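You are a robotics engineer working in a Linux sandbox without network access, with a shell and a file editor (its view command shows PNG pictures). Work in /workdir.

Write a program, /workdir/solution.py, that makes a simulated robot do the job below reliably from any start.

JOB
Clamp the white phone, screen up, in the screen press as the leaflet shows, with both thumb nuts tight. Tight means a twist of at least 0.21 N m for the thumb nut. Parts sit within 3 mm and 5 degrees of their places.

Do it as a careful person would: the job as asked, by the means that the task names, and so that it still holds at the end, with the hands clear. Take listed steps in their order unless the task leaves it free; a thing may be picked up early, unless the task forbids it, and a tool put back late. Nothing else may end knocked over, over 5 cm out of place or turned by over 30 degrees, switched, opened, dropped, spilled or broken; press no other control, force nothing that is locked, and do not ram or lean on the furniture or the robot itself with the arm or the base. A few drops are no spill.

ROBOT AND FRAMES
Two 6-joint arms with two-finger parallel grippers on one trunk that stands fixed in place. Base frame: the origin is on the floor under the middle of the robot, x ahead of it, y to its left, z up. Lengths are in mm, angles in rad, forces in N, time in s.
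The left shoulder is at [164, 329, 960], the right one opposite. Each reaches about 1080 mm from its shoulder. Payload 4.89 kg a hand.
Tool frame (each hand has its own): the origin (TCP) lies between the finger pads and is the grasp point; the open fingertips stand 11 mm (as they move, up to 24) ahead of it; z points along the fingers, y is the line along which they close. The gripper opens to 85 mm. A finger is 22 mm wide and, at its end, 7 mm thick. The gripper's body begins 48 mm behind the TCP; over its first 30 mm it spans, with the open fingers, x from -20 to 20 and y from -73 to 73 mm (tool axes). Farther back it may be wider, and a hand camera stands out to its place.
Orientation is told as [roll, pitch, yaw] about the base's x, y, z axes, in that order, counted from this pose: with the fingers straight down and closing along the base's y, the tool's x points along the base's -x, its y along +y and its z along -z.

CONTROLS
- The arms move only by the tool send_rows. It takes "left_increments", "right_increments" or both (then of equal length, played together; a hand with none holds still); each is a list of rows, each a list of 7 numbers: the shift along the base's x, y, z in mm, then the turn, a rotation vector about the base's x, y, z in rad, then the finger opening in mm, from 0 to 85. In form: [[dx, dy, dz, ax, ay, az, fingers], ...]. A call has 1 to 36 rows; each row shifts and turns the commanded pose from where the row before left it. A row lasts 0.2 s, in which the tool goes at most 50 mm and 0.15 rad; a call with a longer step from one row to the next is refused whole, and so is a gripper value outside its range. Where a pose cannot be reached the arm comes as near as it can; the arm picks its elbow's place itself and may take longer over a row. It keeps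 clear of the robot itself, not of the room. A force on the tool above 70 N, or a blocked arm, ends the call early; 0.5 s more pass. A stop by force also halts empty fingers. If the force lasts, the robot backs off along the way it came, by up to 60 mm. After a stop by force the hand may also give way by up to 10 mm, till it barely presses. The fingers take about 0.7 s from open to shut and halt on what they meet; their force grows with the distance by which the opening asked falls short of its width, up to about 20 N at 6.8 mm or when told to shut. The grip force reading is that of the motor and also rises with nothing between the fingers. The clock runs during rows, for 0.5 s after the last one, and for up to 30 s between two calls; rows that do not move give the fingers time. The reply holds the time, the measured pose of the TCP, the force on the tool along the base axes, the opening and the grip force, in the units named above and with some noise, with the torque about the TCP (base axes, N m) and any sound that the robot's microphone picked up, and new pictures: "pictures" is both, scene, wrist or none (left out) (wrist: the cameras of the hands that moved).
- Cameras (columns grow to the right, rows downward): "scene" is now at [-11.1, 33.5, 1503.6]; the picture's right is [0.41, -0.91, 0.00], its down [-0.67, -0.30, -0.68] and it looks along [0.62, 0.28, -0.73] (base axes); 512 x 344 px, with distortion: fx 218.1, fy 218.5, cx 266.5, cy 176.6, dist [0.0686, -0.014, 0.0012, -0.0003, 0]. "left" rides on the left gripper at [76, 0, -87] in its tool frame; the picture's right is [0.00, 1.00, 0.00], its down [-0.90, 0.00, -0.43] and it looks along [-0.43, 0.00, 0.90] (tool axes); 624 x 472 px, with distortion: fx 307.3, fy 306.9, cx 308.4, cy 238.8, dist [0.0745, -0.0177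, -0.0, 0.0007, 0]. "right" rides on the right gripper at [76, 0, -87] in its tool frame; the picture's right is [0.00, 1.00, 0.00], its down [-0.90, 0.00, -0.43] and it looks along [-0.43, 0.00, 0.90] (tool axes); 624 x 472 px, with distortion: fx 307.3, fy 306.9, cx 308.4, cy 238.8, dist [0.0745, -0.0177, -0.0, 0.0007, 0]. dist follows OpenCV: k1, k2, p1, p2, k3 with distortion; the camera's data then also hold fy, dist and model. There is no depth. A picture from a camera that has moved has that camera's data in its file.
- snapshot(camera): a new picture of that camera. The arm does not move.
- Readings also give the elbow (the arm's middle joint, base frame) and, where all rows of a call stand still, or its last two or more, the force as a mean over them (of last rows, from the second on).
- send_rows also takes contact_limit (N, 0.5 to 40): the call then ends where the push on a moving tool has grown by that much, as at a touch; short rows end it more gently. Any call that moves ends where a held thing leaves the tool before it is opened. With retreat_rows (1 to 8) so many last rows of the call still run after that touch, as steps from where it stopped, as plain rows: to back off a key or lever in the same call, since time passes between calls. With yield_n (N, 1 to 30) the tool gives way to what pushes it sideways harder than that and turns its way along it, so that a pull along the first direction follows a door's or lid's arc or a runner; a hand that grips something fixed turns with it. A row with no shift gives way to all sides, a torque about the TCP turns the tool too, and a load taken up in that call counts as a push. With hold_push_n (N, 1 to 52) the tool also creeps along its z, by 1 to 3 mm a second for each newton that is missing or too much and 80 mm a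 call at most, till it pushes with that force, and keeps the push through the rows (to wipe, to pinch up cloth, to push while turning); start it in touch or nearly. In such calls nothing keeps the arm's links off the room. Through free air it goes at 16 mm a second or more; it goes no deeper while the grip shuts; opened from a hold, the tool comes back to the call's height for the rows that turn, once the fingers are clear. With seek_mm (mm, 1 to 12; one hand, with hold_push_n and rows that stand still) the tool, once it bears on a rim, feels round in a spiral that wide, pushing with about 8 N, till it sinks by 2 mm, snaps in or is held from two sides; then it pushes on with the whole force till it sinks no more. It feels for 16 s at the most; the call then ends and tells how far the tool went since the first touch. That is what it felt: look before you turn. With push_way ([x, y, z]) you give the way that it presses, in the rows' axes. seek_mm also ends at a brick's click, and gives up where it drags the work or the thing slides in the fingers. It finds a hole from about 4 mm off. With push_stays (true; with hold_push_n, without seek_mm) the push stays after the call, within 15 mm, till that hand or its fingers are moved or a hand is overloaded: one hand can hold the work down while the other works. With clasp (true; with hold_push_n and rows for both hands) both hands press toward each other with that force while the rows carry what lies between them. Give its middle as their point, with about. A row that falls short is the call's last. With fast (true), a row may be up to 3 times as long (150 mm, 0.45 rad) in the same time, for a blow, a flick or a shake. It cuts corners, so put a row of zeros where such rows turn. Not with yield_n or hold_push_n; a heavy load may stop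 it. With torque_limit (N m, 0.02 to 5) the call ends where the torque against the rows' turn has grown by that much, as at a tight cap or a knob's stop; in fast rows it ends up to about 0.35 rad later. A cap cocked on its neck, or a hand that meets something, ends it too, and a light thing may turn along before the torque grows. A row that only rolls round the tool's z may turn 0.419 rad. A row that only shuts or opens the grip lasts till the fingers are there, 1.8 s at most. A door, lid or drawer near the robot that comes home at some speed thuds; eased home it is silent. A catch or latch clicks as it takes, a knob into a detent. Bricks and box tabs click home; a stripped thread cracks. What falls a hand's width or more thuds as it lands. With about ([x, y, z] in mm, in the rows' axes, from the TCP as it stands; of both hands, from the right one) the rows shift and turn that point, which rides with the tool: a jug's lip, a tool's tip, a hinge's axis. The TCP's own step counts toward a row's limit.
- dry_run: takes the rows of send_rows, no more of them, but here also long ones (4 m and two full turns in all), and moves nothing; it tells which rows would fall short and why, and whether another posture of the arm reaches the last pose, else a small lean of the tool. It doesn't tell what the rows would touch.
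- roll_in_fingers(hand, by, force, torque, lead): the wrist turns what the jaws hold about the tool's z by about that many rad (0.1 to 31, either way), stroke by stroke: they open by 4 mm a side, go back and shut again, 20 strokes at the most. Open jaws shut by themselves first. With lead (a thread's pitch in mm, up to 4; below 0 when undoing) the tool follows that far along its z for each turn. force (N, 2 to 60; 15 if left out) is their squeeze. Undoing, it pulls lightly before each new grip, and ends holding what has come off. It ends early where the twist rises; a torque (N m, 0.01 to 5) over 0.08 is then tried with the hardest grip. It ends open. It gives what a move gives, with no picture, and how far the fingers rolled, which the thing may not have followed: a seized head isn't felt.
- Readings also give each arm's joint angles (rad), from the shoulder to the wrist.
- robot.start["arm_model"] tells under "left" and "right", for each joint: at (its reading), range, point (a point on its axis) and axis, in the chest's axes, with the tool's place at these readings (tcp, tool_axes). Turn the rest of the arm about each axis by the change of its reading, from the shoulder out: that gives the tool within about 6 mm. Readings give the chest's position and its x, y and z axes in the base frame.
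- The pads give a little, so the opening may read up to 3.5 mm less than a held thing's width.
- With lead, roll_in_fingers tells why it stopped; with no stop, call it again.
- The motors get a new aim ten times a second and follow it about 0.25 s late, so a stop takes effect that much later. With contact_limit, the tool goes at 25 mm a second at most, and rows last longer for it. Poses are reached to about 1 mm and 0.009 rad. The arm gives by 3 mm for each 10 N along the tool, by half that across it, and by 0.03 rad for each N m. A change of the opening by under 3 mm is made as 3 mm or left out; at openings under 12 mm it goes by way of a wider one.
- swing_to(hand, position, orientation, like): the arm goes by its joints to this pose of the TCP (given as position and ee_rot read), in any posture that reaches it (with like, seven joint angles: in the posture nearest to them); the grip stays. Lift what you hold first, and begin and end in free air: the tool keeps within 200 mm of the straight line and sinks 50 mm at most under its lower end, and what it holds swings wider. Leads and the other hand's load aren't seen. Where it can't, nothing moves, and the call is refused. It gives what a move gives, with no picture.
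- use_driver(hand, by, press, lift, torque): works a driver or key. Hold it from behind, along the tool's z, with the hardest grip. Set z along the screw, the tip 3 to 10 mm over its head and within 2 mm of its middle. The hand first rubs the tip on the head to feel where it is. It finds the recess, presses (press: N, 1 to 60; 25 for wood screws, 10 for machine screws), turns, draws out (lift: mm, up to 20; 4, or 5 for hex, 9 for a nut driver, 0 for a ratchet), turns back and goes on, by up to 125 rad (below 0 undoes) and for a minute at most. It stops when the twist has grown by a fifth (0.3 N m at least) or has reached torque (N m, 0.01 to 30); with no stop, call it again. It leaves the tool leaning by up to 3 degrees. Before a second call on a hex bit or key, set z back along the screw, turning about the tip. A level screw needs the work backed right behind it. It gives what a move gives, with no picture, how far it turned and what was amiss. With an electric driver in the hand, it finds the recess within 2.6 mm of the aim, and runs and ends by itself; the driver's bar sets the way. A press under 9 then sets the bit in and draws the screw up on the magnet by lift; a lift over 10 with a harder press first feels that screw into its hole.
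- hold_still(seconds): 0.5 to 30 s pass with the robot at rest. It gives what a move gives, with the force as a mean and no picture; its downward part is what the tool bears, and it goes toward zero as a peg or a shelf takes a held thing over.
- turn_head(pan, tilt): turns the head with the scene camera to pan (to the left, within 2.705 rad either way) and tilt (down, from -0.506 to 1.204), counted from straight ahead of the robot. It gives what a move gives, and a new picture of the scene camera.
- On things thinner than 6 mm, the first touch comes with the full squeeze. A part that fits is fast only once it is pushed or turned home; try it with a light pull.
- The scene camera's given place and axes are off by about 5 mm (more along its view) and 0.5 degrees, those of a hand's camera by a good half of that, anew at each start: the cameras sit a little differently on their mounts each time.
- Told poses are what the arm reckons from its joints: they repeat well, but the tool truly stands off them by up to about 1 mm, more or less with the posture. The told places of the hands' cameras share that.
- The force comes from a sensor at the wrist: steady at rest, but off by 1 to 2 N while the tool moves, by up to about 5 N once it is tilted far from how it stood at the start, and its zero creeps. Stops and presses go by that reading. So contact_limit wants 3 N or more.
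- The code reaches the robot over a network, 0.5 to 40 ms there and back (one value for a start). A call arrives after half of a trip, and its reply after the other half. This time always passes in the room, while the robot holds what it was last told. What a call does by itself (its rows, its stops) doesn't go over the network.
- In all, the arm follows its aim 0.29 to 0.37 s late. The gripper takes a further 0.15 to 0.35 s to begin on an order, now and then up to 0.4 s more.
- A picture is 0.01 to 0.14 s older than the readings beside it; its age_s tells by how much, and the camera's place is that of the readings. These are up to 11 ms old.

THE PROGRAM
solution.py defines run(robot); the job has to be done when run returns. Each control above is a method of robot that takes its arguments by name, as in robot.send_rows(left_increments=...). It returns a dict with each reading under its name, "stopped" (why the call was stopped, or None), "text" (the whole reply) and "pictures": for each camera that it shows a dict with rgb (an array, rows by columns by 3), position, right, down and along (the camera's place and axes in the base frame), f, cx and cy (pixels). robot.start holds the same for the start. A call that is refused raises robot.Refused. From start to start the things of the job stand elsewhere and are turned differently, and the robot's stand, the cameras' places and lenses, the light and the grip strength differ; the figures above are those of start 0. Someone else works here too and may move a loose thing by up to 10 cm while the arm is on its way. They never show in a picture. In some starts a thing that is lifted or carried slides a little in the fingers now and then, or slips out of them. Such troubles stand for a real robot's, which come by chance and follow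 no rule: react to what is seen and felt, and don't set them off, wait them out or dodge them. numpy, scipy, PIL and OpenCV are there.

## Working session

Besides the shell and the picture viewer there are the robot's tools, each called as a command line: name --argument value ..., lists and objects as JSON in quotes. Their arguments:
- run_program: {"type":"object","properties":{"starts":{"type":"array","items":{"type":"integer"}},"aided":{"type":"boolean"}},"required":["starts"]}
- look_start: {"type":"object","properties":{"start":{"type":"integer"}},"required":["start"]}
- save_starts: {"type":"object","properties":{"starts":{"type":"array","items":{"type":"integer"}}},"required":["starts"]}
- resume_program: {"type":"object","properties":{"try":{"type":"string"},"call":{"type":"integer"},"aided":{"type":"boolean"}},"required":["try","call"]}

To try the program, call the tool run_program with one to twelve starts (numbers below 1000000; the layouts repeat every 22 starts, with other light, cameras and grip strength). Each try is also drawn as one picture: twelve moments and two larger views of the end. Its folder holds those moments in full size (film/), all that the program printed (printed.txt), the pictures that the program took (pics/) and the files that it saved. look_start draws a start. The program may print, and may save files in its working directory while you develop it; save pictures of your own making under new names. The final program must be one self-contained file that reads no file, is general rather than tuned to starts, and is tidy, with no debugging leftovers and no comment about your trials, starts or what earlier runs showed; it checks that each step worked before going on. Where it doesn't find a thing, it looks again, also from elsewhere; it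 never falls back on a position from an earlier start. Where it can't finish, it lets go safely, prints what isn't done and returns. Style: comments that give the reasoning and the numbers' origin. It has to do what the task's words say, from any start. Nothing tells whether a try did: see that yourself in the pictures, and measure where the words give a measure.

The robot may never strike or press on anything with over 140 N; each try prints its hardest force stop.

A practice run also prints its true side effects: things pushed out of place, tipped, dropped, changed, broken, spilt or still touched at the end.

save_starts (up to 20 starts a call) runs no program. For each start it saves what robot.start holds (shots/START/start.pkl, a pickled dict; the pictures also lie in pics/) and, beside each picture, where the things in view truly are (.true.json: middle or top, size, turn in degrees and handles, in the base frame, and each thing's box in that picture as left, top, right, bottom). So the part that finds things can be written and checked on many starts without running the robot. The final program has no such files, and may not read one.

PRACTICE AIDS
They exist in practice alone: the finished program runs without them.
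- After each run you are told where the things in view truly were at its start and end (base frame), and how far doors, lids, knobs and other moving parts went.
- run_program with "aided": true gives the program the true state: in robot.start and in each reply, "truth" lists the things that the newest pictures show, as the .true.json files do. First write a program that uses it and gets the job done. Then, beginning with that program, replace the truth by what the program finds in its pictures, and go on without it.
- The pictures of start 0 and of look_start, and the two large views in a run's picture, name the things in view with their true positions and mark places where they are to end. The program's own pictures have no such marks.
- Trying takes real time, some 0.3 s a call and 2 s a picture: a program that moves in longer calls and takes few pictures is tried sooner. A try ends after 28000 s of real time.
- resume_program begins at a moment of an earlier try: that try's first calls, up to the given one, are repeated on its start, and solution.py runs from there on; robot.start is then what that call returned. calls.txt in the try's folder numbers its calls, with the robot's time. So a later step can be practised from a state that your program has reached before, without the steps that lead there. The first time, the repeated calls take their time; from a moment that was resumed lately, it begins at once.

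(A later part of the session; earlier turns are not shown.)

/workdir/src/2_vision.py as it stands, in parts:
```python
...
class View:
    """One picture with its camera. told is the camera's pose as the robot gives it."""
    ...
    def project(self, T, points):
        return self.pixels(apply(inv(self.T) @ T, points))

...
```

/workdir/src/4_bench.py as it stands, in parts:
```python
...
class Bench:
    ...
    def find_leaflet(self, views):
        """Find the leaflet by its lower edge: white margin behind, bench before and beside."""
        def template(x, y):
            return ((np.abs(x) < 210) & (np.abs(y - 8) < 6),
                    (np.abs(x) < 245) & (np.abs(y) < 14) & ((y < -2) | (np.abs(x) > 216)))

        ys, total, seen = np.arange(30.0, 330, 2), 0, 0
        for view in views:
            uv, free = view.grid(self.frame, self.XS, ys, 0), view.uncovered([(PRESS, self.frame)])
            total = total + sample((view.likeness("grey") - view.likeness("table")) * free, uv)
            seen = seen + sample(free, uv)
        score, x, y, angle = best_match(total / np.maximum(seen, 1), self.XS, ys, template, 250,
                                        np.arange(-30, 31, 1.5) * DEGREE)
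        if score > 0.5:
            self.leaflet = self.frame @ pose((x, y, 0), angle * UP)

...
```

```bash
cd /workdir && cat src/5_job.py src/9_debug.py dev/t3.py
```

```text
# --------------------------------------------------------------------------------- job

BENCH_HEIGHT = 740.0  # of a usual bench; only a first guess, the press is measured
ALL_HEIGHTS = (0, 12, 25, 40, 55, 70)  # where a part can come to lie: bench, base, stack, studs
OVER_GRASP = 32  # the last look is taken with the fingertips this far over their place
TIGHT, TIGHTEN_TO = 0.21, 0.32  # N m: what the job asks, and that with a margin


def grasps(shape):
    """Ways to hold a part, best first: (cost, tool pose in its frame, opening, exact).

    Best is upright in the middle. Far off or by a wall the hand has to lean about the line
    along which the fingers close, which keeps them flat on the part, to take the part off its
    middle, or to lean a little sideways. Only an exact grasp is used to set a part in.
    """
    if shape.round:
        yaws, offsets, rolls = range(0, 360, 15), (0,), (0,)
    else:
        yaws, rolls = (0, 180), (0, 2, -2, 3.5, -3.5)
        offsets = (shape.length / 2 - 16) * np.linspace(-1, 1, 11)
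    low, top = shape.grip
    end = fingertip(shape.width)
    finger = np.array(box(np.linspace(-11, 11, 12), (0,), end - np.arange(0, 20, 1.0)))
    corners = box((-11, 11), (-shape.width / 2 - 7, shape.width / 2 + 7), (end,))
    most_pitch, most_offset = (0, 0) if shape.round else (10, 0) if shape is BAR else (20, 20)
    found = []
    for pitch, roll, raised in itertools.product(range(-60, 61, 5), rolls, (0, 2)):
        T = pose(turn=(roll * DEGREE, 0, 0)) @ pose(turn=(0, pitch * DEGREE, 0)) @ FINGERS_DOWN
        # The fingertips stay just off the bench, and so off the part that this one will lie on.
        gap = (3.5 if shape.round and not pitch else 1.2) + raised
        T = moved(T, (gap - apply(T, corners)[:, 2].min()) * UP)
        touching = apply(T, finger)
        touching = touching[(touching[:, 2] > low) & (touching[:, 2] < top)]
        if raised and roll or not len(touching):
            continue
        T = moved(T, -touching.mean(0) * (1, 1, 0))
        for yaw, offset, spare in itertools.product(yaws, offsets, (12, 6)):
            exact = abs(pitch) <= most_pitch and abs(offset) <= most_offset + 0.5 and not roll
            cost = (abs(pitch) / 10 + abs(offset) / 10 + abs(roll) + raised + (spare < 12) * 0.7
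                    + (pitch > 0) * 0.3 + (not exact) * 4)
            found.append((cost, pose((offset, 0, 0), yaw * DEGREE * UP) @ T,
                          shape.width + spare, exact))
    return sorted(found, key=lambda grasp: grasp[0])


class Job:
    def __init__(self, robot):
        self.robot = robot
        self.arm = self.bench = None
        self.camera_error = np.eye(4)  # from the hand camera's told pose to its true one
        self.held = None  # the name of the part in the hand,
        self.in_hand = self.as_picked = None  # its pose in the tool frame now and at the grasp
        self.studs = {}  # for each nut, the x of its stud
        self.to_do = [*PARTS, "tightening of the thumb nuts"]

    # ---- moving

    def sideroom(self, T, points):
        """How far hand and forearm stay off a wall; the forearm's end is 45 mm in radius."""
        return min(self.bench.sideroom(self.arm.stance(T)[1]) - 45,
                   self.bench.sideroom(apply(T, points)))

    def reaches(self, T, points, slack=5):
        stance, _, stretch = self.arm.stance(T)
        return stretch > slack and abs(stance[5]) < 2.9 and self.sideroom(T, points) > 0

    def route(self, start, goal, ground, points, gaps):
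        """Poses from start to goal that pass over everything and keep off the walls, or None.

        Blending the stances keeps every joint in its range. A held part stays as low as it
        can, so that it does not fall far if it slips.
        """
        arm = self.arm
        first, last = arm.stance(start)[0], arm.stance(goal)[0]
        change = np.abs(last - first)
        count = 2 + int(max(norm(goal[:3, 3] - start[:3, 3]) / 11, change[3:].sum() / 0.05))
        even = np.linspace(0, 1, count)
        timings = (even, ramp(even, 0, 0.6), ramp(even, 0.4, 1))
        least_room = min(0, self.sideroom(start, points), self.sideroom(goal, points)) - 3
        best = (np.inf, None)
        for swing, wrist in itertools.product(timings, timings):
            stances = first + np.c_[swing, even, even, wrist, wrist, wrist] * (last - first)
            path = [arm.from_stance(stance) for stance in stances]
            if min(self.sideroom(T, points) for T in path) < least_room:
                continue
            lift = np.array([max(0, -self.bench.headroom(ground, T, points, gaps)) for T in path])
            z = maximum_filter1d(np.where(lift > 0, stances[:, 2] + lift, 0), 3)
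            z = np.maximum(z, stances[:, 2])
            stances[:, 2] = np.minimum(np.maximum.accumulate(z),
                                       np.maximum.accumulate(z[::-1])[::-1])  # no dips
            if z.max() < best[0] - 20:
                best = (z.max(), [arm.from_stance(stance) for stance in stances])
            if lift.max() < 90:
                break
        return best[1]

    def travel(self, goal):
        arm, bench = self.arm, self.bench
        points, gaps = hand_points(arm.opening)
        if self.held:
            shape = PARTS[self.held]
            under = box(np.linspace(-0.5, 0.5, 13) * shape.length,
                        np.linspace(-0.5, 0.5, 5) * shape.width, (0,))
            points, gaps = np.r_[points, apply(self.in_hand, under)], np.r_[gaps, [0] * len(under)]
        # Any spot may hold a part that has been moved since it was seen.
        ground = np.maximum(bench.heights(grow=12), PLATE.height)
        gaps = gaps + 11
        legs = [self.route(arm.aim, goal, ground, points, gaps)]
        if legs[0] is None:
            hub = bench.frame @ pose((0, -120, 160), np.pi / 2 * UP) @ FINGERS_DOWN
            legs = [self.route(a, b, ground, points, gaps) for a, b in ((arm.aim, hub), (hub, goal))]
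            if any(leg is None for leg in legs):
                raise Setback("there is no free way")
        path = [T for leg in legs for T in leg]
        # The arm lags and cuts corners, so the ends of the rise and of the way count twice.
        arm.follow([path[0], *path[::2], path[-1], path[-1], goal], rest=2)

    def lower(self, depth, force):
        """Go straight down till the tool meets that force; gives the way that is left."""
        goal = self.arm.T[2, 3] - depth
        self.arm.shift(-depth * UP, speed=3, contact_limit=force)
        return self.arm.T[2, 3] - goal

    # ---- looking

    def picture(self):
        arm = self.arm
        view = View(self.robot.snapshot(camera=arm.hand)["pictures"][arm.hand])
        view.T = view.told @ self.camera_error
        view.hand = [(hand_shape(arm.opening), arm.T)]
        return view

    def look_at(self, target, distance, yaw=0.0, pitch=0.0):
        """A picture of a point, from as near to this yaw (from the bench's y) and pitch as goes."""
        bench, (points, gaps) = self.bench, hand_points(85)
        ground = np.maximum(bench.heights(grow=12), PLATE.height)
        # In the tool frame: the camera's place, and its line of sight that clears the fingers.
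        aimed = pose(-np.array([76, 0, -87]) - distance * np.array([-0.27, 0, 0.963]))
        options = itertools.product(np.arange(-1.5, 1.6, 0.25), np.arange(0, 0.8, 0.1),
                                    np.arange(-0.45, 0.5, 0.15))
        for turn, lean, roll in sorted(options, key=lambda o: abs(o[0]) / 2 + o[1] + abs(o[2])):
            T = (pose(target, (heading(bench.frame) + np.pi / 2 + yaw + turn) * UP)
                 @ pose(turn=(roll, -pitch - lean, 0)) @ FINGERS_DOWN @ aimed)
            if (self.reaches(T, points, slack=10) and self.sideroom(T, points) > 12
                    and bench.headroom(ground, T, points, gaps) > 12):
                self.arm.set_fingers(85)
                self.travel(T)
                return self.picture()
        raise Setback("there is no place to look from")

    def find_press(self):
        """Find press, leaflet and bench roughly with the scene camera, and choose the arm."""
        pan, head_tilt = self.robot.start["head pan, tilt"]
        picture, found = self.robot.start["pictures"]["scene"], []
        for turn in (0.3, -0.3, 0.7, -0.7, None):
            scene = View(picture)
            found = spot(scene, PRESS, pose(BENCH_HEIGHT * UP), [])
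            if found or turn is None:
                break
            picture = self.robot.turn_head(pan=pan + turn, tilt=head_tilt)["pictures"]["scene"]
        if not found:
            raise Failure("the press is not to be seen")
        self.bench = Bench(facing_away(found[0]))
        self.bench.sketch(scene)
        self.bench.find_leaflet([scene])
        self.arm, idle = sorted((Arm(self.robot, hand) for hand in ("left", "right")),
                                key=lambda arm: norm(arm.base - found[0][:3, 3]))
        self.park(idle)

    def park(self, idle):
        """Swing the idle arm outward till it is well off all that the working arm sweeps."""
        corners = apply(self.bench.frame, box((-330, 330), (-280, 200), (0,)))
        swept = cv2.convexHull(np.r_[corners, [self.arm.base]][:, :2].astype(np.float32))
        outward, path = np.sign(idle.base[1] - self.arm.base[1]), [idle.T]
        while len(path) < 30 and cv2.pointPolygonTest(swept, path[-1][:2, 3].tolist(), True) > -280:
            T = pose(idle.base, 0.05 * outward * UP) @ pose(-idle.base) @ path[-1]
            x = apply(inv(self.bench.frame), idle.stance(T)[1])[0]
            end = self.bench.right if x > 0 else -self.bench.left
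            if end < Bench.XS[-1] - 20 and abs(x) > end - 70:  # the bench ends there
                break
            path.append(T)
        if len(path) > 1:
            idle.follow(path[1:], speed=45)

    def measure_press(self):
        """Measure the press from several sides, and with it how the camera sits on the hand.

        The press stands still while the hand turns and leans, which tells the two apart.
        """
        bench, views = self.bench, []
        for yaw in (0, 0.6, -0.6):
            view = self.look_at(apply(bench.frame, (0, 0, 20)), 320, yaw, pitch=0.15)
            fits = [Fit([view], PRESS, T, [], ANYHOW * (1, 1, 2, 0.05, 0.05, 1), FAR)
                    for T in spot(view, PRESS, bench.frame, [], (0, -25, 25))[:3]]
            if any(fit.good for fit in fits):
                bench.frame = facing_away(max(fits, key=lambda fit: fit.match).T)
                views.append(view)
                break
        else:
            raise Failure("the hand camera does not find the press")
        bench.find_leaflet(views)
        for yaw, pitch in ((0, 0.5), (1.4, 0.35), (1.4, 0), (-1.4, 0), (-1.4, 0.35)):
            views.append(self.look_at(apply(bench.frame, (0, 0, 20)), 225, yaw, pitch))
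        x, guess = np.zeros(12), bench.frame
        spread = np.array([4, 4, 8, 0.01, 0.01, 0.01, 10, 10, 10, 0.0005, 0.0005, 0.05])
        for reach in (20, *FAR, 2):
            edges = [Edges(view, PRESS, bench.frame, [], reach) for view in views]

            def misfit(x):
                self.camera_error, bench.frame = pose(x[:3], x[3:6]), guess @ pose(x[6:9], x[9:])
                for view in views:
                    view.T = view.told @ self.camera_error
                return np.concatenate([e.misfit(bench.frame) for e in edges])

            x = solve(misfit, np.concatenate([e.weight for e in edges]), x, spread, reach)
            error = misfit(x)
        if np.median(np.abs(error)) > 0.6:
            raise Failure("the pictures of the press do not agree")
        bench.find_leaflet(views)
        for view in views:
            bench.observe(view)

    def survey(self, wanted=None):
        """Look over the bench around the press, till the wanted part is found if one is named."""
        bench = self.bench
        places = [(170, -120), (-170, -120)]
        if wanted:
            places += [(-230, 90), (0, 90), (230, 90), (0, -200), (-400, -100)]
        for x, y in places:
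            view = self.look_at(apply(bench.frame, (x, y, 0)), 340)
            bench.observe(view)
            if wanted and wanted not in bench.loose:
                T = bench.search(view, wanted, ALL_HEIGHTS)
                if T is not None:
                    bench.loose[wanted] = T
            if wanted in bench.loose:
                break
        bench.find_edges()

    def locate(self, name):
        """Measure a part from close by; where it is not, look from other sides, then all over."""
        bench, shape = self.bench, PARTS[name]
        for yaw in (0, 0.9, -0.9, 0.4):
            if name not in bench.loose:
                self.survey(name)
            if name not in bench.loose:
                continue
            guess = bench.loose[name]
            view = self.look_at(guess[:3, 3], 260 if shape is BAR else 220, yaw)
            bench.observe(view)
            fit = Fit([view], shape, guess, bench.things(name), ANYHOW / 5, NEAR)
            T = fit.T if fit.good and fit.match > 0.75 else bench.search(view, name, ALL_HEIGHTS)
            if T is None and fit.good:
                T = fit.T
            if T is not None:
                bench.loose[name] = T
                return view
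            if not yaw:
                bench.loose[name] = guess
            else:
                bench.loose.pop(name, None)
        raise Failure(f"the {name} is not to be found")

    # ---- handling

    def seat(self, name, turned=0.0):
        x = self.studs.get(name, 0)
        return self.bench.frame @ pose((x, 0, SEAT_HEIGHT[name]), turned * UP)

    def seat_error(self, name, T):
        """How far a pose is beside a part's seat and above it, and by what angle it is off."""
        off = inv(self.seat(name)) @ T
        twist = 0 if PARTS[name].round else abs(np.arcsin(off[1, 0]))
        return norm(off[:2, 3]), off[2, 3], max(tilt(off), twist)

    def choose_grasp(self, options, T, ground, slack=5):
        """The best of these grasps that the arm reaches and that has room, or None."""
        best, hands = (np.inf, None), {}
        for option in options:
            cost, grasp, opening, _ = option
            if cost > best[0]:
                break
            if opening not in hands:
                hands[opening] = hand_points(opening, opening - 6)
            (points, gaps), tool = hands[opening], T @ grasp
            if (self.reaches(tool, points, slack)
                    and self.reaches(moved(tool, OVER_GRASP * UP), points, slack)
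                    and self.bench.headroom(ground, tool, points, gaps) > 0
                    and apply(grasp, points[gaps > 1])[:, 2].min() > 22):
                stance, _, stretch = self.arm.stance(tool)
                cost += 0.2 * abs(stance[5]) + ramp(stretch, 25, 0)
                if cost < best[0]:
                    best = (cost, option)
        return best[1]
< truncated lines 296-352 >
... Setback(f"the {self.held} is not seen clearly in the fingers")
        self.in_hand = inv(arm.T) @ best.T
        return shape, best.T

    def let_go(self):
        """Open just clear of the part, and rise."""
        arm, name = self.arm, self.held
        self.bench.loose[name], self.held = arm.T @ self.in_hand, None
        arm.set_fingers(PARTS[name].width + 9)
        self.rise()

    def rise(self):
        stance = self.arm.stance(self.arm.aim)[0]
        self.arm.follow([self.arm.from_stance(stance + (0, 0, OVER_GRASP, 0, 0, 0))], speed=12)

    def put_aside(self):
        """Lay the held part on the nearest bare spot where it can be taken up well."""
        arm, bench, shape = self.arm, self.bench, PARTS[self.held]
        ground, (points, gaps) = bench.heights(grow=5), hand_points(shape.width + 9, shape.width)
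        upright = [option for option in grasps(shape) if option[0] < 0.1]
        plan = np.array(box(np.linspace(-0.5, 0.5, 25) * (shape.length + 14),
                            np.linspace(-0.5, 0.5, 9) * (shape.width + 14), (1,)))
        unseen = cv2.morphologyEx((bench.cover == 0).astype(np.uint8), cv2.MORPH_OPEN,
                                  np.ones((5, 5)))
        here = bench.local(arm.T @ self.as_picked)
        spots = itertools.product(np.arange(-300, 301, 12), np.arange(bench.front + 40, 100, 12),
                                  np.arange(-90, 91, 15) * DEGREE)
        best = (np.inf, None)
        for cost, x, y, turn in sorted((np.hypot(x - here[0, 3], y - here[1, 3]) + 50 * abs(turn),
                                        x, y, turn) for x, y, turn in spots):
            if cost > best[0]:
                break
            spot_here = pose((x, y, 0), (heading(here) + turn) * UP)
            T, footprint = bench.frame @ spot_here, apply(spot_here, plan)
            if footprint[:, 1].min() < bench.front + 15 or bench.headroom(ground, T, plan) < 0:
                continue
            tool = T @ inv(self.as_picked)
            if (self.reaches(tool, points) and self.reaches(moved(tool, OVER_GRASP * UP), points)
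                    and bench.headroom(ground, tool, points, gaps) > -1.5
                    and self.choose_grasp(upright, T, ground, slack=15)
                    and bench.sideroom(T[:3, 3]) > 185):
                columns, rows = bench.cells(footprint).T // 2
                cost += 300 * unseen[rows, columns].mean()
                if cost < best[0]:
                    best = (cost, tool)
        if best[1] is None:
            raise Failure(f"there is no room to lay the {self.held} down")
        self.travel(moved(best[1], OVER_GRASP * UP))
        self.lower(OVER_GRASP + 1.5, force=8)
        self.in_hand = self.as_picked
        self.let_go()

    def line_up(self, name, turned, height):
        """Bring the held part over its seat, its underside at that height over the bench.

        Part and press are measured in the same picture, so the arm's own errors drop out.
        """
        arm, bench = self.arm, self.bench
        over_seat = bench.local(moved(self.seat(name, turned), (height - SEAT_HEIGHT[name]) * UP))
        for _ in range(4):
            view = self.picture()
            others = [self.measure_held(view)] + bench.things()[1:]
            press = Fit([view], PRESS, bench.frame, others, FIXED, (3, 2)).T
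            goal = press @ over_seat @ inv(self.in_hand)
            if self.slid_far():
                raise Setback(f"the {name} has slid far in the fingers")
            near = (norm(goal[:3, 3] - arm.T[:3, 3]) < 1.5
                    and norm(turn_between(arm.T, goal)) < DEGREE)
            if not near:
                arm.follow([moved(arm.aim, goal[:3, 3] - arm.T[:3, 3], turn_between(arm.T, goal))],
                           speed=5, spin=0.04, rest=2)
            arm.settle(goal)
            if near:
                break
        return goal

    def slid_far(self):
        return (norm(turn_between(self.as_picked, self.in_hand)) > 12 * DEGREE
                or norm(self.as_picked[:3, 3] - self.in_hand[:3, 3]) > 12)

    def set_in(self, name):
        """Carry the held part to the press and lower it onto its seat, or a nut onto its stud."""
        arm, bench, shape = self.arm, self.bench, PARTS[name]
        mouth = STUD_TOP if shape in (BAR, NUT) else GUIDE_TOP
        rest = STUD_TOP - 4 if shape is NUT else SEAT_HEIGHT[name]  # a nut's thread begins 4 mm in
        ground, (points, gaps) = bench.heights(grow=1), hand_points(shape.width + 9, shape.width)
        if self.slid_far():
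            raise Setback(f"the {name} has slid far in the fingers")
        if shape is NUT:
            ways = [heading(bench.local(self.at_nut(name, rest) @ self.in_hand))]
        else:
            ways = [0, np.pi]
        tools = []
        for turned in ways:
            tool = self.seat(name, turned) @ inv(self.in_hand)
            over = moved(tool, (mouth + 11 - SEAT_HEIGHT[name]) * UP)
            if self.reaches(over, points, 2) and bench.headroom(ground, tool, points, gaps) > -2:
                change = arm.stance(over)[0] - arm.stance(arm.T)[0]
                tools.append((abs(change[5]), turned, over))
        if not tools:
            raise Setback(f"the {name} cannot be set in as it is held")
        _, turned, over = min(tools, key=lambda entry: entry[0])
        self.travel(over)
        self.line_up(name, turned, mouth + 11)
        # If it catches, the next tries feel one step of the aim to either side.
        for aside in ((0, 0), (0, 0), (0.8, 0), (-0.8, 0), (0, 0.8), (0, -0.8)):
            goal = self.line_up(name, turned, mouth + 2)
            if any(aside):
                arm.settle(moved(goal, bench.frame[:3, :2] @ aside))
            for depth, force in ((mouth - 6, 7), (rest - 1.5, 12)):
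                under = bench.local(arm.T @ self.in_hand)[2, 3]
                if under > depth + 1 and self.lower(under - depth, force) > 1.5:
                    break
            under = bench.local(arm.T @ self.in_hand)[2, 3]
            if under > rest + 1.5:
                self.measure_held(self.picture())
                under = bench.local(arm.T @ self.in_hand)[2, 3]
            if under < rest + 2:
                break
            arm.shift((mouth + 3 - under) * UP, speed=5, rest=2)
        else:
            raise Setback(f"the {name} does not go in")
        if shape is NUT:  # a first turn about the stud, so that the thread holds it
            axis, start = pose(self.seat(name)[:3, 3]), arm.aim
            arm.follow([axis @ pose(-angle * THREAD_LEAD / (2 * np.pi) * UP, -angle * UP)
                        @ inv(axis) @ start for angle in np.arange(0.12, 2.5, 0.12)])
        self.let_go()

    def recover(self):
        """After a setback: free the hand, so that the part can be looked for anew."""
        arm = self.arm
        arm.follow([], rest=3)
        if self.held and arm.opening > PARTS[self.held].width - 6:
            self.rise()
            self.put_aside()
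            return
        if self.held:
            below = self.bench.local(arm.T @ self.in_hand)
            self.bench.loose[self.held] = self.bench.frame @ pose(below[:3, 3] * (1, 1, 0),
                                                                  heading(below) * UP)
            self.held = None
        elif arm.fingers == 0 and arm.opening > 3:
            arm.set_fingers(min(arm.opening + 8, 85))
        self.rise()

    def mount(self, name):
        """Get a part onto its seat, and see that it lies there."""
        bench, troubled = self.bench, False
        for _ in range(16):
            try:
                if troubled:
                    self.recover()
                    troubled = False
                view = self.locate(name)
                beside, above, angle = self.seat_error(name, bench.loose[name])
                if beside < 2.2 and angle < 3 * DEGREE and -2.5 < above < (9 if name in NUTS else 2):
                    bench.seated[name] = bench.loose.pop(name)
                    return
                if self.pick(name, view):
                    self.set_in(name)
                else:
                    self.put_aside()
            except Setback as setback:
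                print(f"{name}: {setback}; trying again")
                troubled = True
        raise Failure(f"the {name} could not be set in")

    # ---- the nuts

    def at_nut(self, name, height):
        """The tool around a nut whose underside is at that height.

        A stroke of the wrist turns 2.6 rad clockwise; from this yaw the camera stays on the
        robot's side of the stud, away from the leaflet.
        """
        place = (self.studs[name], 0, height + 3.5 + fingertip(NUT.width))
        return self.bench.frame @ pose(place, (np.pi / 2 + 1.3) * UP) @ FINGERS_DOWN

    def take_nut(self, name):
        goal = self.at_nut(name, self.bench.local(self.bench.seated[name])[2, 3])
        stance = self.arm.stance(goal)[0]
        self.travel(self.arm.from_stance(stance + (0, 0, 25, 0, 0, 0)))
        self.arm.set_fingers(NUT.width + 12)
        self.arm.follow([moved(goal, 13 * UP)], speed=8)
        self.arm.settle(moved(goal, 13 * UP))
        if self.lower(self.arm.T[2, 3] - goal[2, 3], force=8) > 2:
            raise Setback(f"the fingers met something over the {name}")
        self.arm.settle(goal)

    def run_down(self, name):
        self.take_nut(name)
        for _ in range(2):
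            if self.arm.roll(by=31) < 30:
                break
        self.rise()
        self.bench.seated[name] = self.seat(name)

    def tighten(self, name):
        self.take_nut(name)
        self.arm.roll(by=6, torque=TIGHTEN_TO)
        self.rise()

    def work(self):
        self.find_press()
        self.measure_press()
        self.survey()
        for name in STACK:
            self.mount(name)
            self.to_do.remove(name)
        self.studs = dict(zip(NUTS, (-STUD_X, STUD_X)))
        for name in NUTS:
            self.mount(name)
            self.run_down(name)
            self.to_do.remove(name)
        for name in NUTS[::-1] + NUTS[::-1]:
            self.tighten(name)
        self.to_do.clear()
        self.look_at(apply(self.bench.frame, (0, 0, 50)), 260, pitch=0.5)


def facing_away(T):
    """The level pose at T whose y points away from the robot; the press is the same both ways."""
    angle = heading(T) + (0 if T[:2, 1] @ T[:2, 3] > 0 else np.pi)
    return pose(T[:3, 3], angle * UP)


def run(robot):
    job = Job(robot)
    try:
        job.work()
    except (Failure, Setback, robot.Refused) as trouble:
        print(f"Stopped: {trouble}. Not done: {', '.join(job.to_do)}.")


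# ---- DEV ONLY
import pickle, time, functools, traceback
np.set_printoptions(precision=2, suppress=True, linewidth=200)
_log = []; _calls = []; _clock = [0]; _t0 = time.time()
def LOG(*a):
    _log.append(f'{_clock[0]:6.1f} #{len(_calls):<3d} ' + ' '.join(str(x) for x in a))
def _s(T): return f'{T[:3,3]} {np.degrees(Rotation.from_matrix(T[:3,:3]).as_euler("xyz")).round(1)}'
class _Proxy:
    def __init__(s, r): s._r = r; s.start = r.start; s.Refused = r.Refused
    def __getattr__(s, n):
        f = getattr(s._r, n)
        def g(**k):
            o = f(**k); _calls.append((n, k, {a: b for a, b in o.items()})); _clock[0] = o.get('clock', _clock[0])
            h = 'left' if 'left_increments' in k or k.get('hand') == 'left' else 'right'
            extra = [l for l in o['text'].split('\n') if not l.startswith(('left', 'right', 'chest', 'head', 'clock', 'taken', 'stops so'))]
            if extra or 'contact_limit' in k or 'torque_limit' in k:
                LOG('   ', n, {a: b for a, b in k.items() if 'incr' not in a and a != 'hand'}, [e[:24] + '.. as asked' if 'as was asked' in e else e[:130] for e in extra], o.get(h + '_position'), 'F', o.get(h + '_force'), 'T', o.get(h + '_ft_torque'), o.get(h + '_opening'))
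            return o
        return g
def _wrap(cls, name, after):
    f = getattr(cls, name)
    @functools.wraps(f)
    def g(self, *a, **k):
        try: r = f(self, *a, **k)
        except (Setback, Failure) as e:
            if not hasattr(e, 'seen'): e.seen = 1; LOG('!!', name, str(e)[:120])
            raise
        m = after(self, r, *a, **k)
        if m: LOG(name, m)
        return r
    setattr(cls, name, g)
def _b(j): b = j.bench; return f'press {_s(b.frame)} leaflet {None if b.leaflet is None else _s(b.local(b.leaflet))} edges {b.left} {b.right} {b.front}'
_wrap(Job, 'find_press', lambda j, r: j.arm.hand + ' ' + _b(j))
_wrap(Job, 'measure_press', lambda j, r: _b(j) + ' cam ' + _s(j.camera_error))
_wrap(Job, 'survey', lambda j, r, *a: f'{a} edges {j.bench.left} {j.bench.right} {j.bench.front} ' + '; '.join(f'{n[:9]} {T[:3,3].round()}' for n, T in j.bench.loose.items()))
_wrap(Job, 'locate', lambda j, r, n, *a: f'{n} {_s(j.bench.loose[n])} local {_s(j.bench.local(j.bench.loose[n]))}')
_wrap(Job, 'pick', lambda j, r, n, *a: f'{n} exact={r} grasp {_s(inv(j.as_picked) @ FINGERS_DOWN)} open {j.arm.opening} slack {j.arm.stance(j.arm.T)[2]:.0f} side {j.sideroom(j.arm.T, hand_points(60)[0]):.0f}')
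_fit = Fit.__init__; _last = [None]
def _fi(s, *a, **k): _fit(s, *a, **k); _last[0] = s
Fit.__init__ = _fi
_wrap(Job, 'measure_held', lambda j, r, *a: f'slid {_s(inv(j.as_picked) @ j.in_hand)} at {_s(j.bench.local(r[1]))} m {_last[0].match:.2f}')
for _n in ('set_in', 'put_aside', 'recover', 'mount', 'run_down', 'tighten'):
    _wrap(Job, _n, lambda j, r, *a: f'{a} done {"" if r is None else r}')
for _n in ('travel', 'look_at', 'line_up'):
    _wrap(Job, _n, lambda j, r, *a, **k: None)
_run = run
def run(robot):
    _log.clear(); _calls.clear()
    try: _run(_Proxy(robot))
    except Exception:
        LOG(traceback.format_exc()); raise
    finally:
        LOG('real', round(time.time() - _t0), 'cpu', round(time.process_time()))
        open('log.txt', 'w').write('\n'.join(_log) + '\n')
        if not getattr(robot, 'replayed', False):
            for n, k, o in _calls:
                o['pictures'] = {c: dict(p, rgb=cv2.imencode('.png', p['rgb'])[1]) for c, p in (o.get('pictures') or {}).items()}
            pickle.dump((robot.start, _calls), open('calls.pkl', 'wb'))
import pickle,time,json,glob
exec(''.join(open(f).read() for f in sorted(glob.glob('src/[1-5]_*.py'))))
np.set_printoptions(precision=1,suppress=True,linewidth=200)
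def s(T): return f'{T[:3,3].round()} {np.degrees(Rotation.from_matrix(T[:3,:3]).as_euler("xyz")).round()}'
class R:
    def __init__(s,st): s.start=st
Arm.follow=lambda self,poses,**k: setattr(self,'T',poses[-1]) or print('park',self.hand,poses[-1][:2,3].round(),end=' ')
NM={'white phone':'phone'}
for n in range(22):
    st=pickle.load(open(f'shots/{n}/start.pkl','rb')); j=Job(R(st)); print(n,end=' '); j.find_press(); b=j.bench
    T=j.arm.T@pose(turn=(.2,.3,.5)); assert np.allclose(j.arm.from_stance(j.arm.stance(T)[0]),T)
    print(j.arm.hand,s(b.frame),'leaf',s(b.local(b.leaflet)),b.left,b.right,b.front)
```

```bash
cd /workdir && sed -n 288,360p src/5_job.py; ls runs shots/0 shots/0/pics dev; cat shots/10/pics/*scene.true.json | head -60
```

```text
                    and self.reaches(moved(tool, OVER_GRASP * UP), points, slack)
                    and self.bench.headroom(ground, tool, points, gaps) > 0
                    and apply(grasp, points[gaps > 1])[:, 2].min() > 22):
                stance, _, stretch = self.arm.stance(tool)
                cost += 0.2 * abs(stance[5]) + ramp(stretch, 25, 0)
                if cost < best[0]:
                    best = (cost, option)
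        return best[1]

    def pick(self, name, far_view):
        """Take a part up; tells whether the grasp is one to set it in with."""
        arm, bench, shape = self.arm, self.bench, PARTS[name]
        options, before = grasps(shape), bench.loose[name]
        choice = self.choose_grasp(options, before, bench.heights(name))
        if choice is None:
            raise Setback(f"there is no room to take the {name}")
        _, grasp, opening, exact = choice
        self.travel(moved(before @ grasp, OVER_GRASP * UP))
        view = self.picture()
        others = bench.things(name)
        there = Fit([view], shape, before, others, ANYHOW / 5, FAR)
        bench.observe(view)
        if not there.good or norm(there.T[:3, 3] - before[:3, 3]) > 4:
            bench.loose.setdefault(name, before)
            raise Setback(f"the {name} is not where it was")
        T = bench.loose[name] = Fit([far_view, view], shape, there.T, others, ANYHOW / 5).T
        here = bench.local(T)
        if tilt(here) < 3 * DEGREE and abs(here[2, 3]) < 2:  # it lies flat on the bench
            T = bench.frame @ pose(here[:3, 3] * (1, 1, 0.4), heading(here) * UP)
        goal = T @ grasp
        if bench.headroom(bench.heights(name, grow=0), goal, *hand_points(opening)) < -1.5:
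            raise Setback(f"something has come to lie by the {name}")
        arm.set_fingers(opening)
        arm.follow([moved(goal, (shape.height + 2) * UP)], speed=10)
        arm.settle(moved(goal, (shape.height + 2) * UP))
        if self.lower(arm.T[2, 3] - goal[2, 3], force=8) > 2:
            raise Setback(f"the fingers met something over the {name}")
        arm.set_fingers(0)
        if not -4.5 < arm.opening - shape.width < 2.5:
            raise Setback(f"the fingers did not get the {name}")
        self.held, self.in_hand = name, inv(arm.T) @ T
        self.in_hand[1, 3] = inv(grasp)[1, 3]  # the fingers have centred it
        self.as_picked = self.in_hand
        del bench.loose[name]
        arm.shift(OVER_GRASP * UP, speed=8, rest=2)
        self.measure_held(self.picture())
        return exact

    def measure_held(self, view):
        """See how the part sits in the fingers, where it may have slid. Gives shape and pose."""
        arm, shape = self.arm, PARTS[self.held]
        if arm.opening < shape.width - 6:
            raise Setback(f"the {self.held} has left the fingers")
        if "pad" in self.held:
            shape = pad_shape(shape.stuff, arm.opening + 0.3)  # rubber narrows in the grip
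        guess, best = arm.T @ self.in_hand, None
        for slide, sink, droop in sorted(itertools.product((0, 8, -8), (0, 6), (0, 0.15, -0.15)),
                                         key=np.count_nonzero):
            fit = Fit([view], shape, guess @ pose((slide, 0, -sink), (0, droop, 0)), [], HELD, FAR)
            if best is None or fit.good and fit.match > best.match:
                best = fit
            if best.good and best.match > 0.7:
                break
        if not best.good:
            raise Setback(f"the {self.held} is not seen clearly in the fingers")
        self.in_hand = inv(arm.T) @ best.T
        return shape, best.T

    def let_go(self):
        """Open just clear of the part, and rise."""
        arm, name = self.arm, self.held
        self.bench.loose[name], self.held = arm.T @ self.in_hand, None
        arm.set_fingers(PARTS[name].width + 9)
dev:
ba.py
base.py
cal10.pkl
cam.py
col.py
dims.pkl
dims.py
dims2.py
misc.py
mont.py
reach.py
show.py
t1.py
t2.py
t3.py
tri.py
wall.py

runs:
002_start1
004_start10
005_start10
006_start10
007_start10
008_start10
009_start10
010_start10

shots/0:
pics
start.pkl

shots/0/pics:
000_left.json
000_left.png
000_left.true.json
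000_right.json
000_right.png
000_right.true.json
000_scene.json
000_scene.png
000_scene.true.json
{"time_s": 0.0, "things": [{"name": "green pad", "centre": [882.0, -21.0, 744.0], "size": [132.0, 60.0, 8.0], "yaw": -29.0, "tilt": 0, "foot_top_z": [740.0, 748.0], "box": [164, 169, 186, 190]}, {"name": "white phone", "centre": [753.0, -9.0, 745.0], "size": [132.0, 60.0, 10.0], "yaw": -92.0, "tilt": 0, "foot_top_z": [740.0, 749.0], "box": [161, 189, 196, 210]}, {"name": "red pad", "centre": [821.0, -446.0, 744.0], "size": [132.0, 60.0, 8.0], "yaw": -87.0, "tilt": 0, "foot_top_z": [740.0, 748.0], "box": [251, 150, 278, 166]}, {"name": "pressure plate", "centre": [715.0, -312.0, 748.0], "size": [132.0, 60.0, 16.0], "yaw": -173.0, "tilt": 0, "foot_top_z": [740.0, 756.0], "box": [236, 169, 262, 192]}, {"name": "bridge bar", "centre": [678.0, -140.0, 745.0], "size": [212.0, 24.0, 10.0], "yaw": 90.0, "tilt": 0, "foot_top_z": [740.0, 750.0], "box": [189, 188, 239, 212]}, {"name": "thumb nut", "centre": [752.0, -158.0, 747.0], "size": [29.0, 29.0, 15.0], "yaw": 54.0, "tilt": 0, "foot_top_z": [740.0, 755.0], "box": [210, 183, 217, 189]}, {"name": "thumb nut", "centre": [627.0, -176.0, 747.0], "size": [29.0, 29.0, 15.0], "yaw": 81.0, "tilt": 0, "foot_top_z": [740.0, 755.0], "box": [224, 200, 232, 207]}, {"name": "leaflet", "centre": [1033.0, -331.0, 873.0], "size": [420.0, 193.0, 265.0], "yaw": -103.0, "tilt": 0, "foot_top_z": [740.0, 1005.0], "box": [173, 85, 270, 161]}]}
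```

View /workdir/start0/pics/000_scene.png

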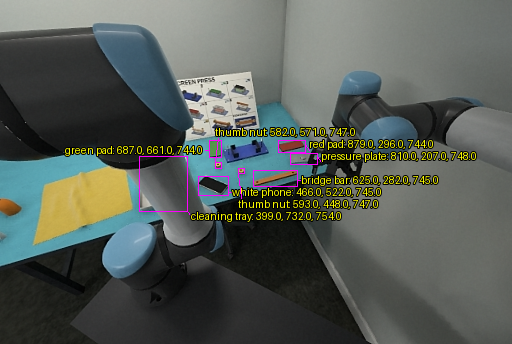

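```bash
cd /workdir && python3 - <<'E'
import json,glob,collections
c=collections.defaultdict(set)
for n in range(22):
    for f in glob.glob(f'shots/{n}/pics/*.true.json'):
        for t in json.load(open(f))['things']: c[t['name']].add(n)
for k,v in c.items(): print(k,len(v),sorted(v) if len(v)<22 else '')
for n in range(22):
    for f in glob.glob(f'shots/{n}/pics/*scene.true.json'):
        for t in json.load(open(f))['things']:
            if t['name']=='leaflet': print(n,t['centre'],t['yaw'])
E
cat dev/mont.py dev/show.py
```

```text
green pad 22 
white phone 22 
red pad 22 
pressure plate 22 
bridge bar 22 
thumb nut 22 
cleaning tray 13 [0, 3, 5, 6, 8, 9, 11, 12, 14, 15, 17, 18, 21]
leaflet 1 [10]
10 [1033.0, -331.0, 873.0] -103.0
import pickle,cv2,numpy as np,json,glob
ims=[]
for s in range(22):
    st=pickle.load(open(f'shots/{s}/start.pkl','rb'))
    im=st['pictures']['scene']['rgb'][:,:,::-1].copy()
    cv2.putText(im,str(s),(5,335),0,0.8,(0,255,255),2)
    ims.append(im)
    th={}
    for f in glob.glob(f'shots/{s}/pics/*.true.json'):
        for t in json.load(open(f))['things']:
            th[(t['name'],tuple(t['centre']))]=t
    print(s,'head',st['head pan, tilt'],'L',np.round(st['left_position']).astype(int),st['left_ee_rot'][2],'R',np.round(st['right_position']).astype(int),st['right_ee_rot'][2], 'chest', st['chest position'][2])
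    print('   ','; '.join(f"{t['name']} {[int(x) for x in t['centre']]} {int(t['yaw'])}" for k,t in sorted(th.items())))
ims+= [np.zeros_like(ims[0])]*2
for k in range(2):
    cv2.imwrite(f'view/m{k}.png',np.vstack([np.hstack(ims[k*12+i*3:k*12+i*3+3]) for i in range(4)]))
import sys,pickle,cv2,numpy as np
d=sys.argv[1]; ims=[]
for n in sys.argv[2:]:
    o=pickle.load(open(f'{d}/{n}.pkl','rb')); p=list(o['pictures'].values())[0]
    im=cv2.resize(p['rgb'][::-1,::-1,::-1],(468,354),interpolation=cv2.INTER_AREA); cv2.putText(im,n,(200,30),0,0.6,(0,255,255),2); ims.append(im)
while len(ims)%3: ims.append(ims[0]*0)
cv2.imwrite('view/a.png',np.vstack([np.hstack(ims[i:i+3]) for i in range(0,len(ims),3)]))
```

```bash
cd /workdir && python3 dev/mont.py >/dev/null; echo ok
```

```text
ok
```

View /workdir/view/m0.png

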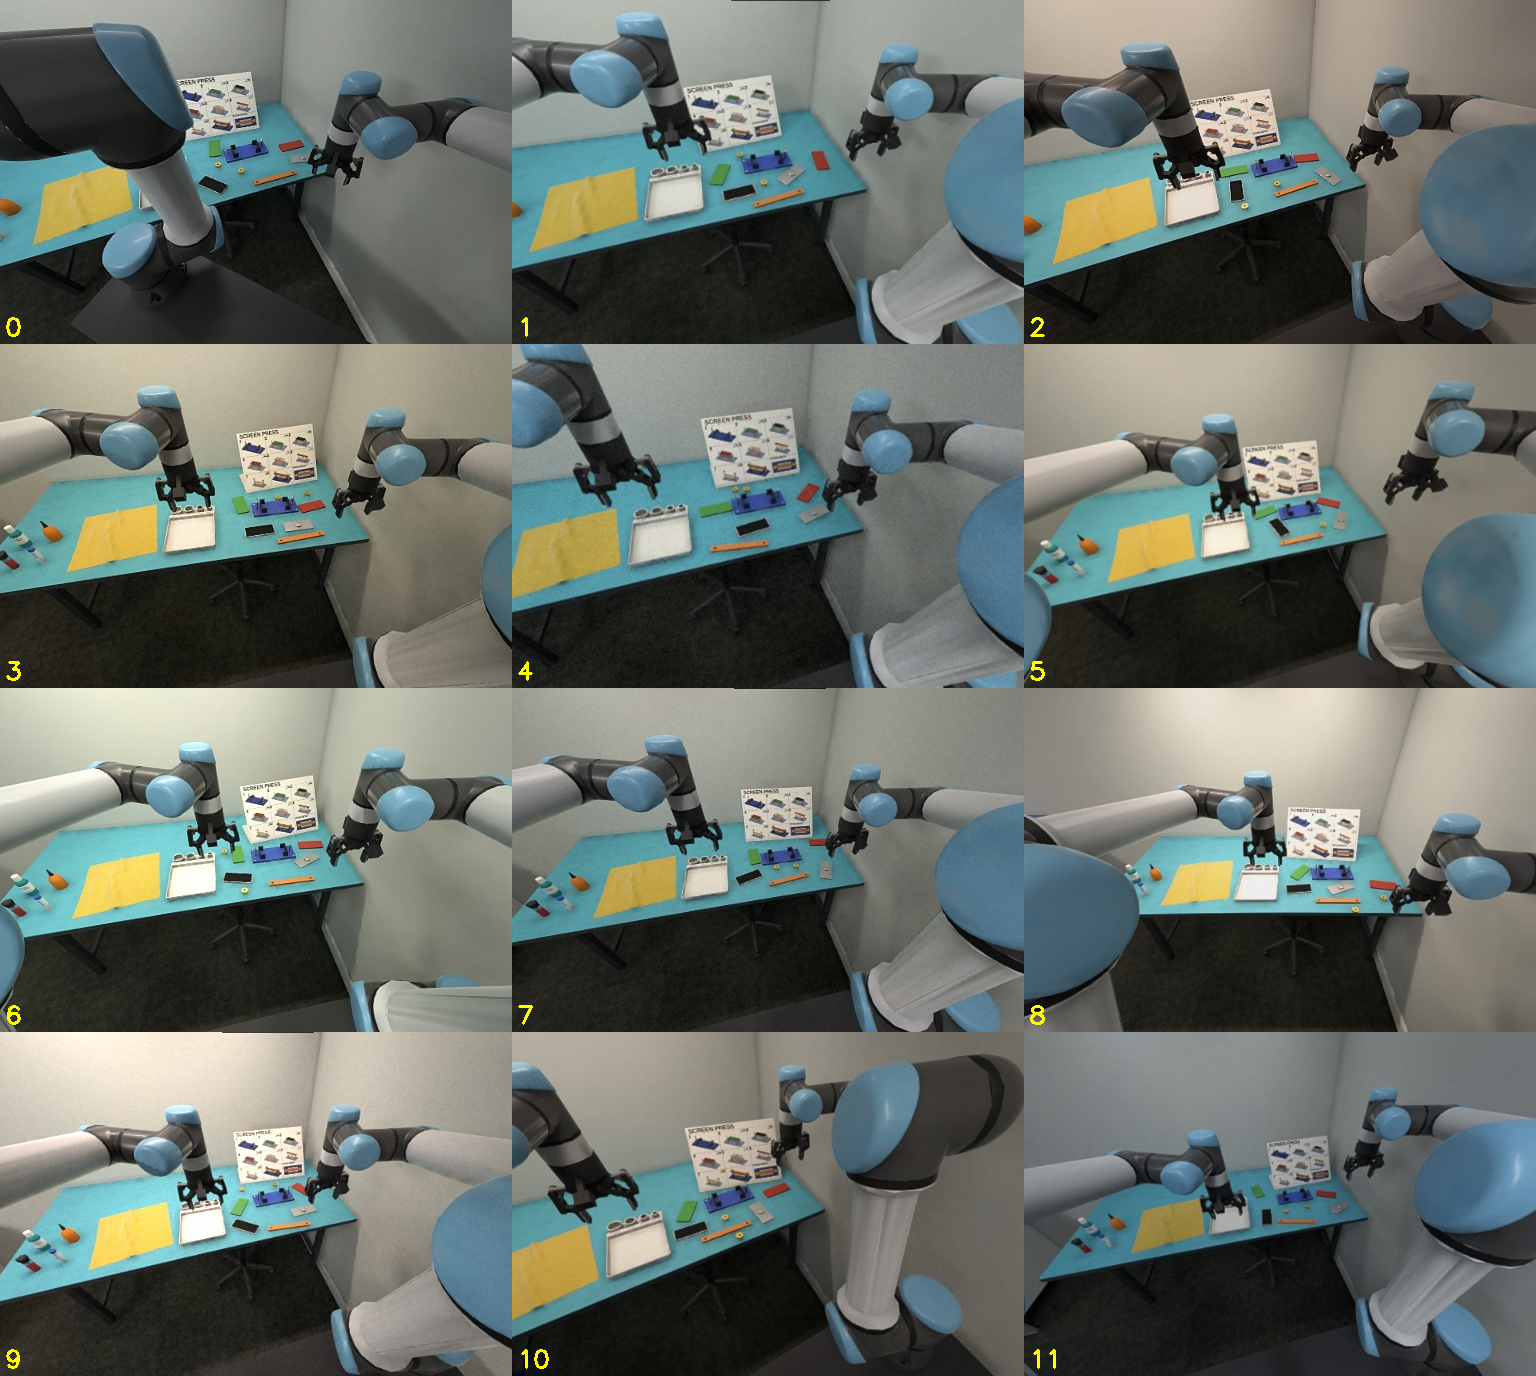

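```bash
cd /workdir && python3 - <<'E'
import re
s=open('src/4_bench.py').read()
s=s.replace("ys, total, seen = np.arange(30.0, 330, 2), 0, 0","ys, total, seen = np.arange(0.0, 330, 2), 0, 0")
s=s.replace("        if score > 0.5:\n            self.leaflet","        self.dbg=score\n        if score > 0.3:\n            self.leaflet")
open('src/4_bench.py','w').write(s)
s=open('dev/t3.py').read()
s=s.replace("b.left,b.right,b.front)","b.left,b.right,b.front,round(b.dbg,2))\n    v=View(st['pictures']['scene']); im=cv2.resize(st['pictures']['scene']['rgb'][:,:,::-1],None,fx=3,fy=3); p=v.project(b.leaflet,[(-210,0,0),(210,0,0),(210,149,260),(-210,149,260)]); cv2.polylines(im,[((p+.5)*3).astype(np.int32)],True,(0,0,255),1); c=(p.mean(0)*3).astype(int); ims.append(cv2.resize(cv2.getRectSubPix(im,(400,330),(float(c[0]),float(c[1]+30))),(320,264)))")
s=s.replace("for n in range(22):","ims=[]\nfor n in range(22):")
s+="\nims+=[ims[0]*0]*3\ncv2.imwrite('view/a.png',np.vstack([np.hstack(ims[i:i+5]) for i in range(0,25,5)]))\n"
open('dev/t3.py','w').write(s)
E
python3 dev/t3.py
```

```text
0 park right [495.  25.] left [751. 497. 740.] [  0.   0. -48.] leaf [-70. 196.   0.] [ 0.  0. -0.] -544.0 372.0 -272.0 0.85
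1 park left [589. 120.] right [ 856. -221.  740.] [  0.   0. -92.] leaf [-80. 180.   0.] [0. 0. 6.] -560.0 372.0 -270.0 0.86
2 right [ 851. -256.  740.] [  0.   0. -88.] leaf [-104.  166.    0.] [0. 0. 0.] -550.0 360.0 -266.0 0.68
3 park left [565. 132.] right [ 870. -209.  740.] [  0.   0. -92.] leaf [ 82. 182.   0.] [0. 0. 9.] -560.0 370.0 -272.0 0.85
4 right [ 859. -207.  740.] [  0.   0. -92.] leaf [ 44. 166.   0.] [0. 0. 2.] -560.0 366.0 -268.0 0.84
5 park left [581.  24.] right [ 863. -308.  740.] [  0.   0. -92.] leaf [-44. 134.   0.] [0. 0. 0.] -558.0 366.0 -272.0 0.68
6 park left [595.  88.] right [ 867. -219.  740.] [  0.   0. -88.] leaf [118. 142.   0.] [0. 0. 6.] -552.0 361.2 -274.0 0.79
7 right [ 869. -204.  740.] [  0.   0. -88.] leaf [ 34. 170.   0.] [ 0.  0. -7.] -556.0 366.0 -272.0 0.73
8 right [ 930. -226.  740.] [  0.   0. -88.] leaf [-40. 146.   0.] [ 0.  0. -7.] -555.2 374.0 -273.20000000000005 0.66
9 right [ 873. -315.  740.] [  0.   0. -88.] leaf [ 66. 178.   0.] [ 0.  0. -6.] -560.0 364.0 -278.0 0.77
10 right [ 851. -221.  740.] [  0.   0. -88.] leaf [96. 74.  0.] [  0.   0. -15.] -554.0 368.0 -268.0 0.57
11 right [ 930. -269.  740.] [  0.   0. -92.] leaf [ 98. 144.   0.] [0. 0. 5.] -555.2 382.0 -276.0 0.6
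12 right [ 863. -212.  740.] [  0.   0. -88.] leaf [ 68. 170.   0.] [0. 0. 9.] -554.0 374.0 -272.0 0.81
13 park left [596.  85.] right [ 878. -218.  740.] [  0.   0. -88.] leaf [-104.  160.    0.] [ 0.  0. -5.] -560.0 376.0 -278.0 0.77
14 park left [654. 116.] right [ 860. -204.  740.] [  0.   0. -88.] leaf [ 76. 182.   0.] [0. 0. 6.] -558.0 368.0 -272.0 0.69
15 left [707. 483. 740.] [  0.   0. -48.] leaf [-12. 136.   0.] [ 0.  0. -2.] -232.0 360.0 -260.0 0.74
16 park left [534.  55.] right [ 865. -253.  740.] [  0.   0. -88.] leaf [100. 144.   0.] [ 0.  0. -5.] -556.0 370.0 -270.0 0.77
17 right [ 868. -214.  740.] [  0.   0. -92.] leaf [-14. 186.   0.] [0. 0. 6.] -566.0 376.0 -272.0 0.89
18 park left [612. 111.] right [ 869. -224.  740.] [  0.   0. -92.] leaf [-44. 186.   0.] [0. 0. 0.] -557.2 370.0 -270.0 0.65
19 right [ 859. -307.  740.] [  0.   0. -92.] leaf [-26. 210.   0.] [0. 0. 6.] -564.0 370.0 -270.0 0.87
20 right [ 834. -199.  740.] [  0.   0. -88.] leaf [ 56. 152.   0.] [0. 0. 0.] -548.0 360.0 -266.0 0.84
21 park left [620.  84.] right [ 856. -224.  740.] [  0.   0. -88.] leaf [ -2. 196.   0.] [ 0.  0. -9.] -556.0 370.0 -270.0 0.79
```

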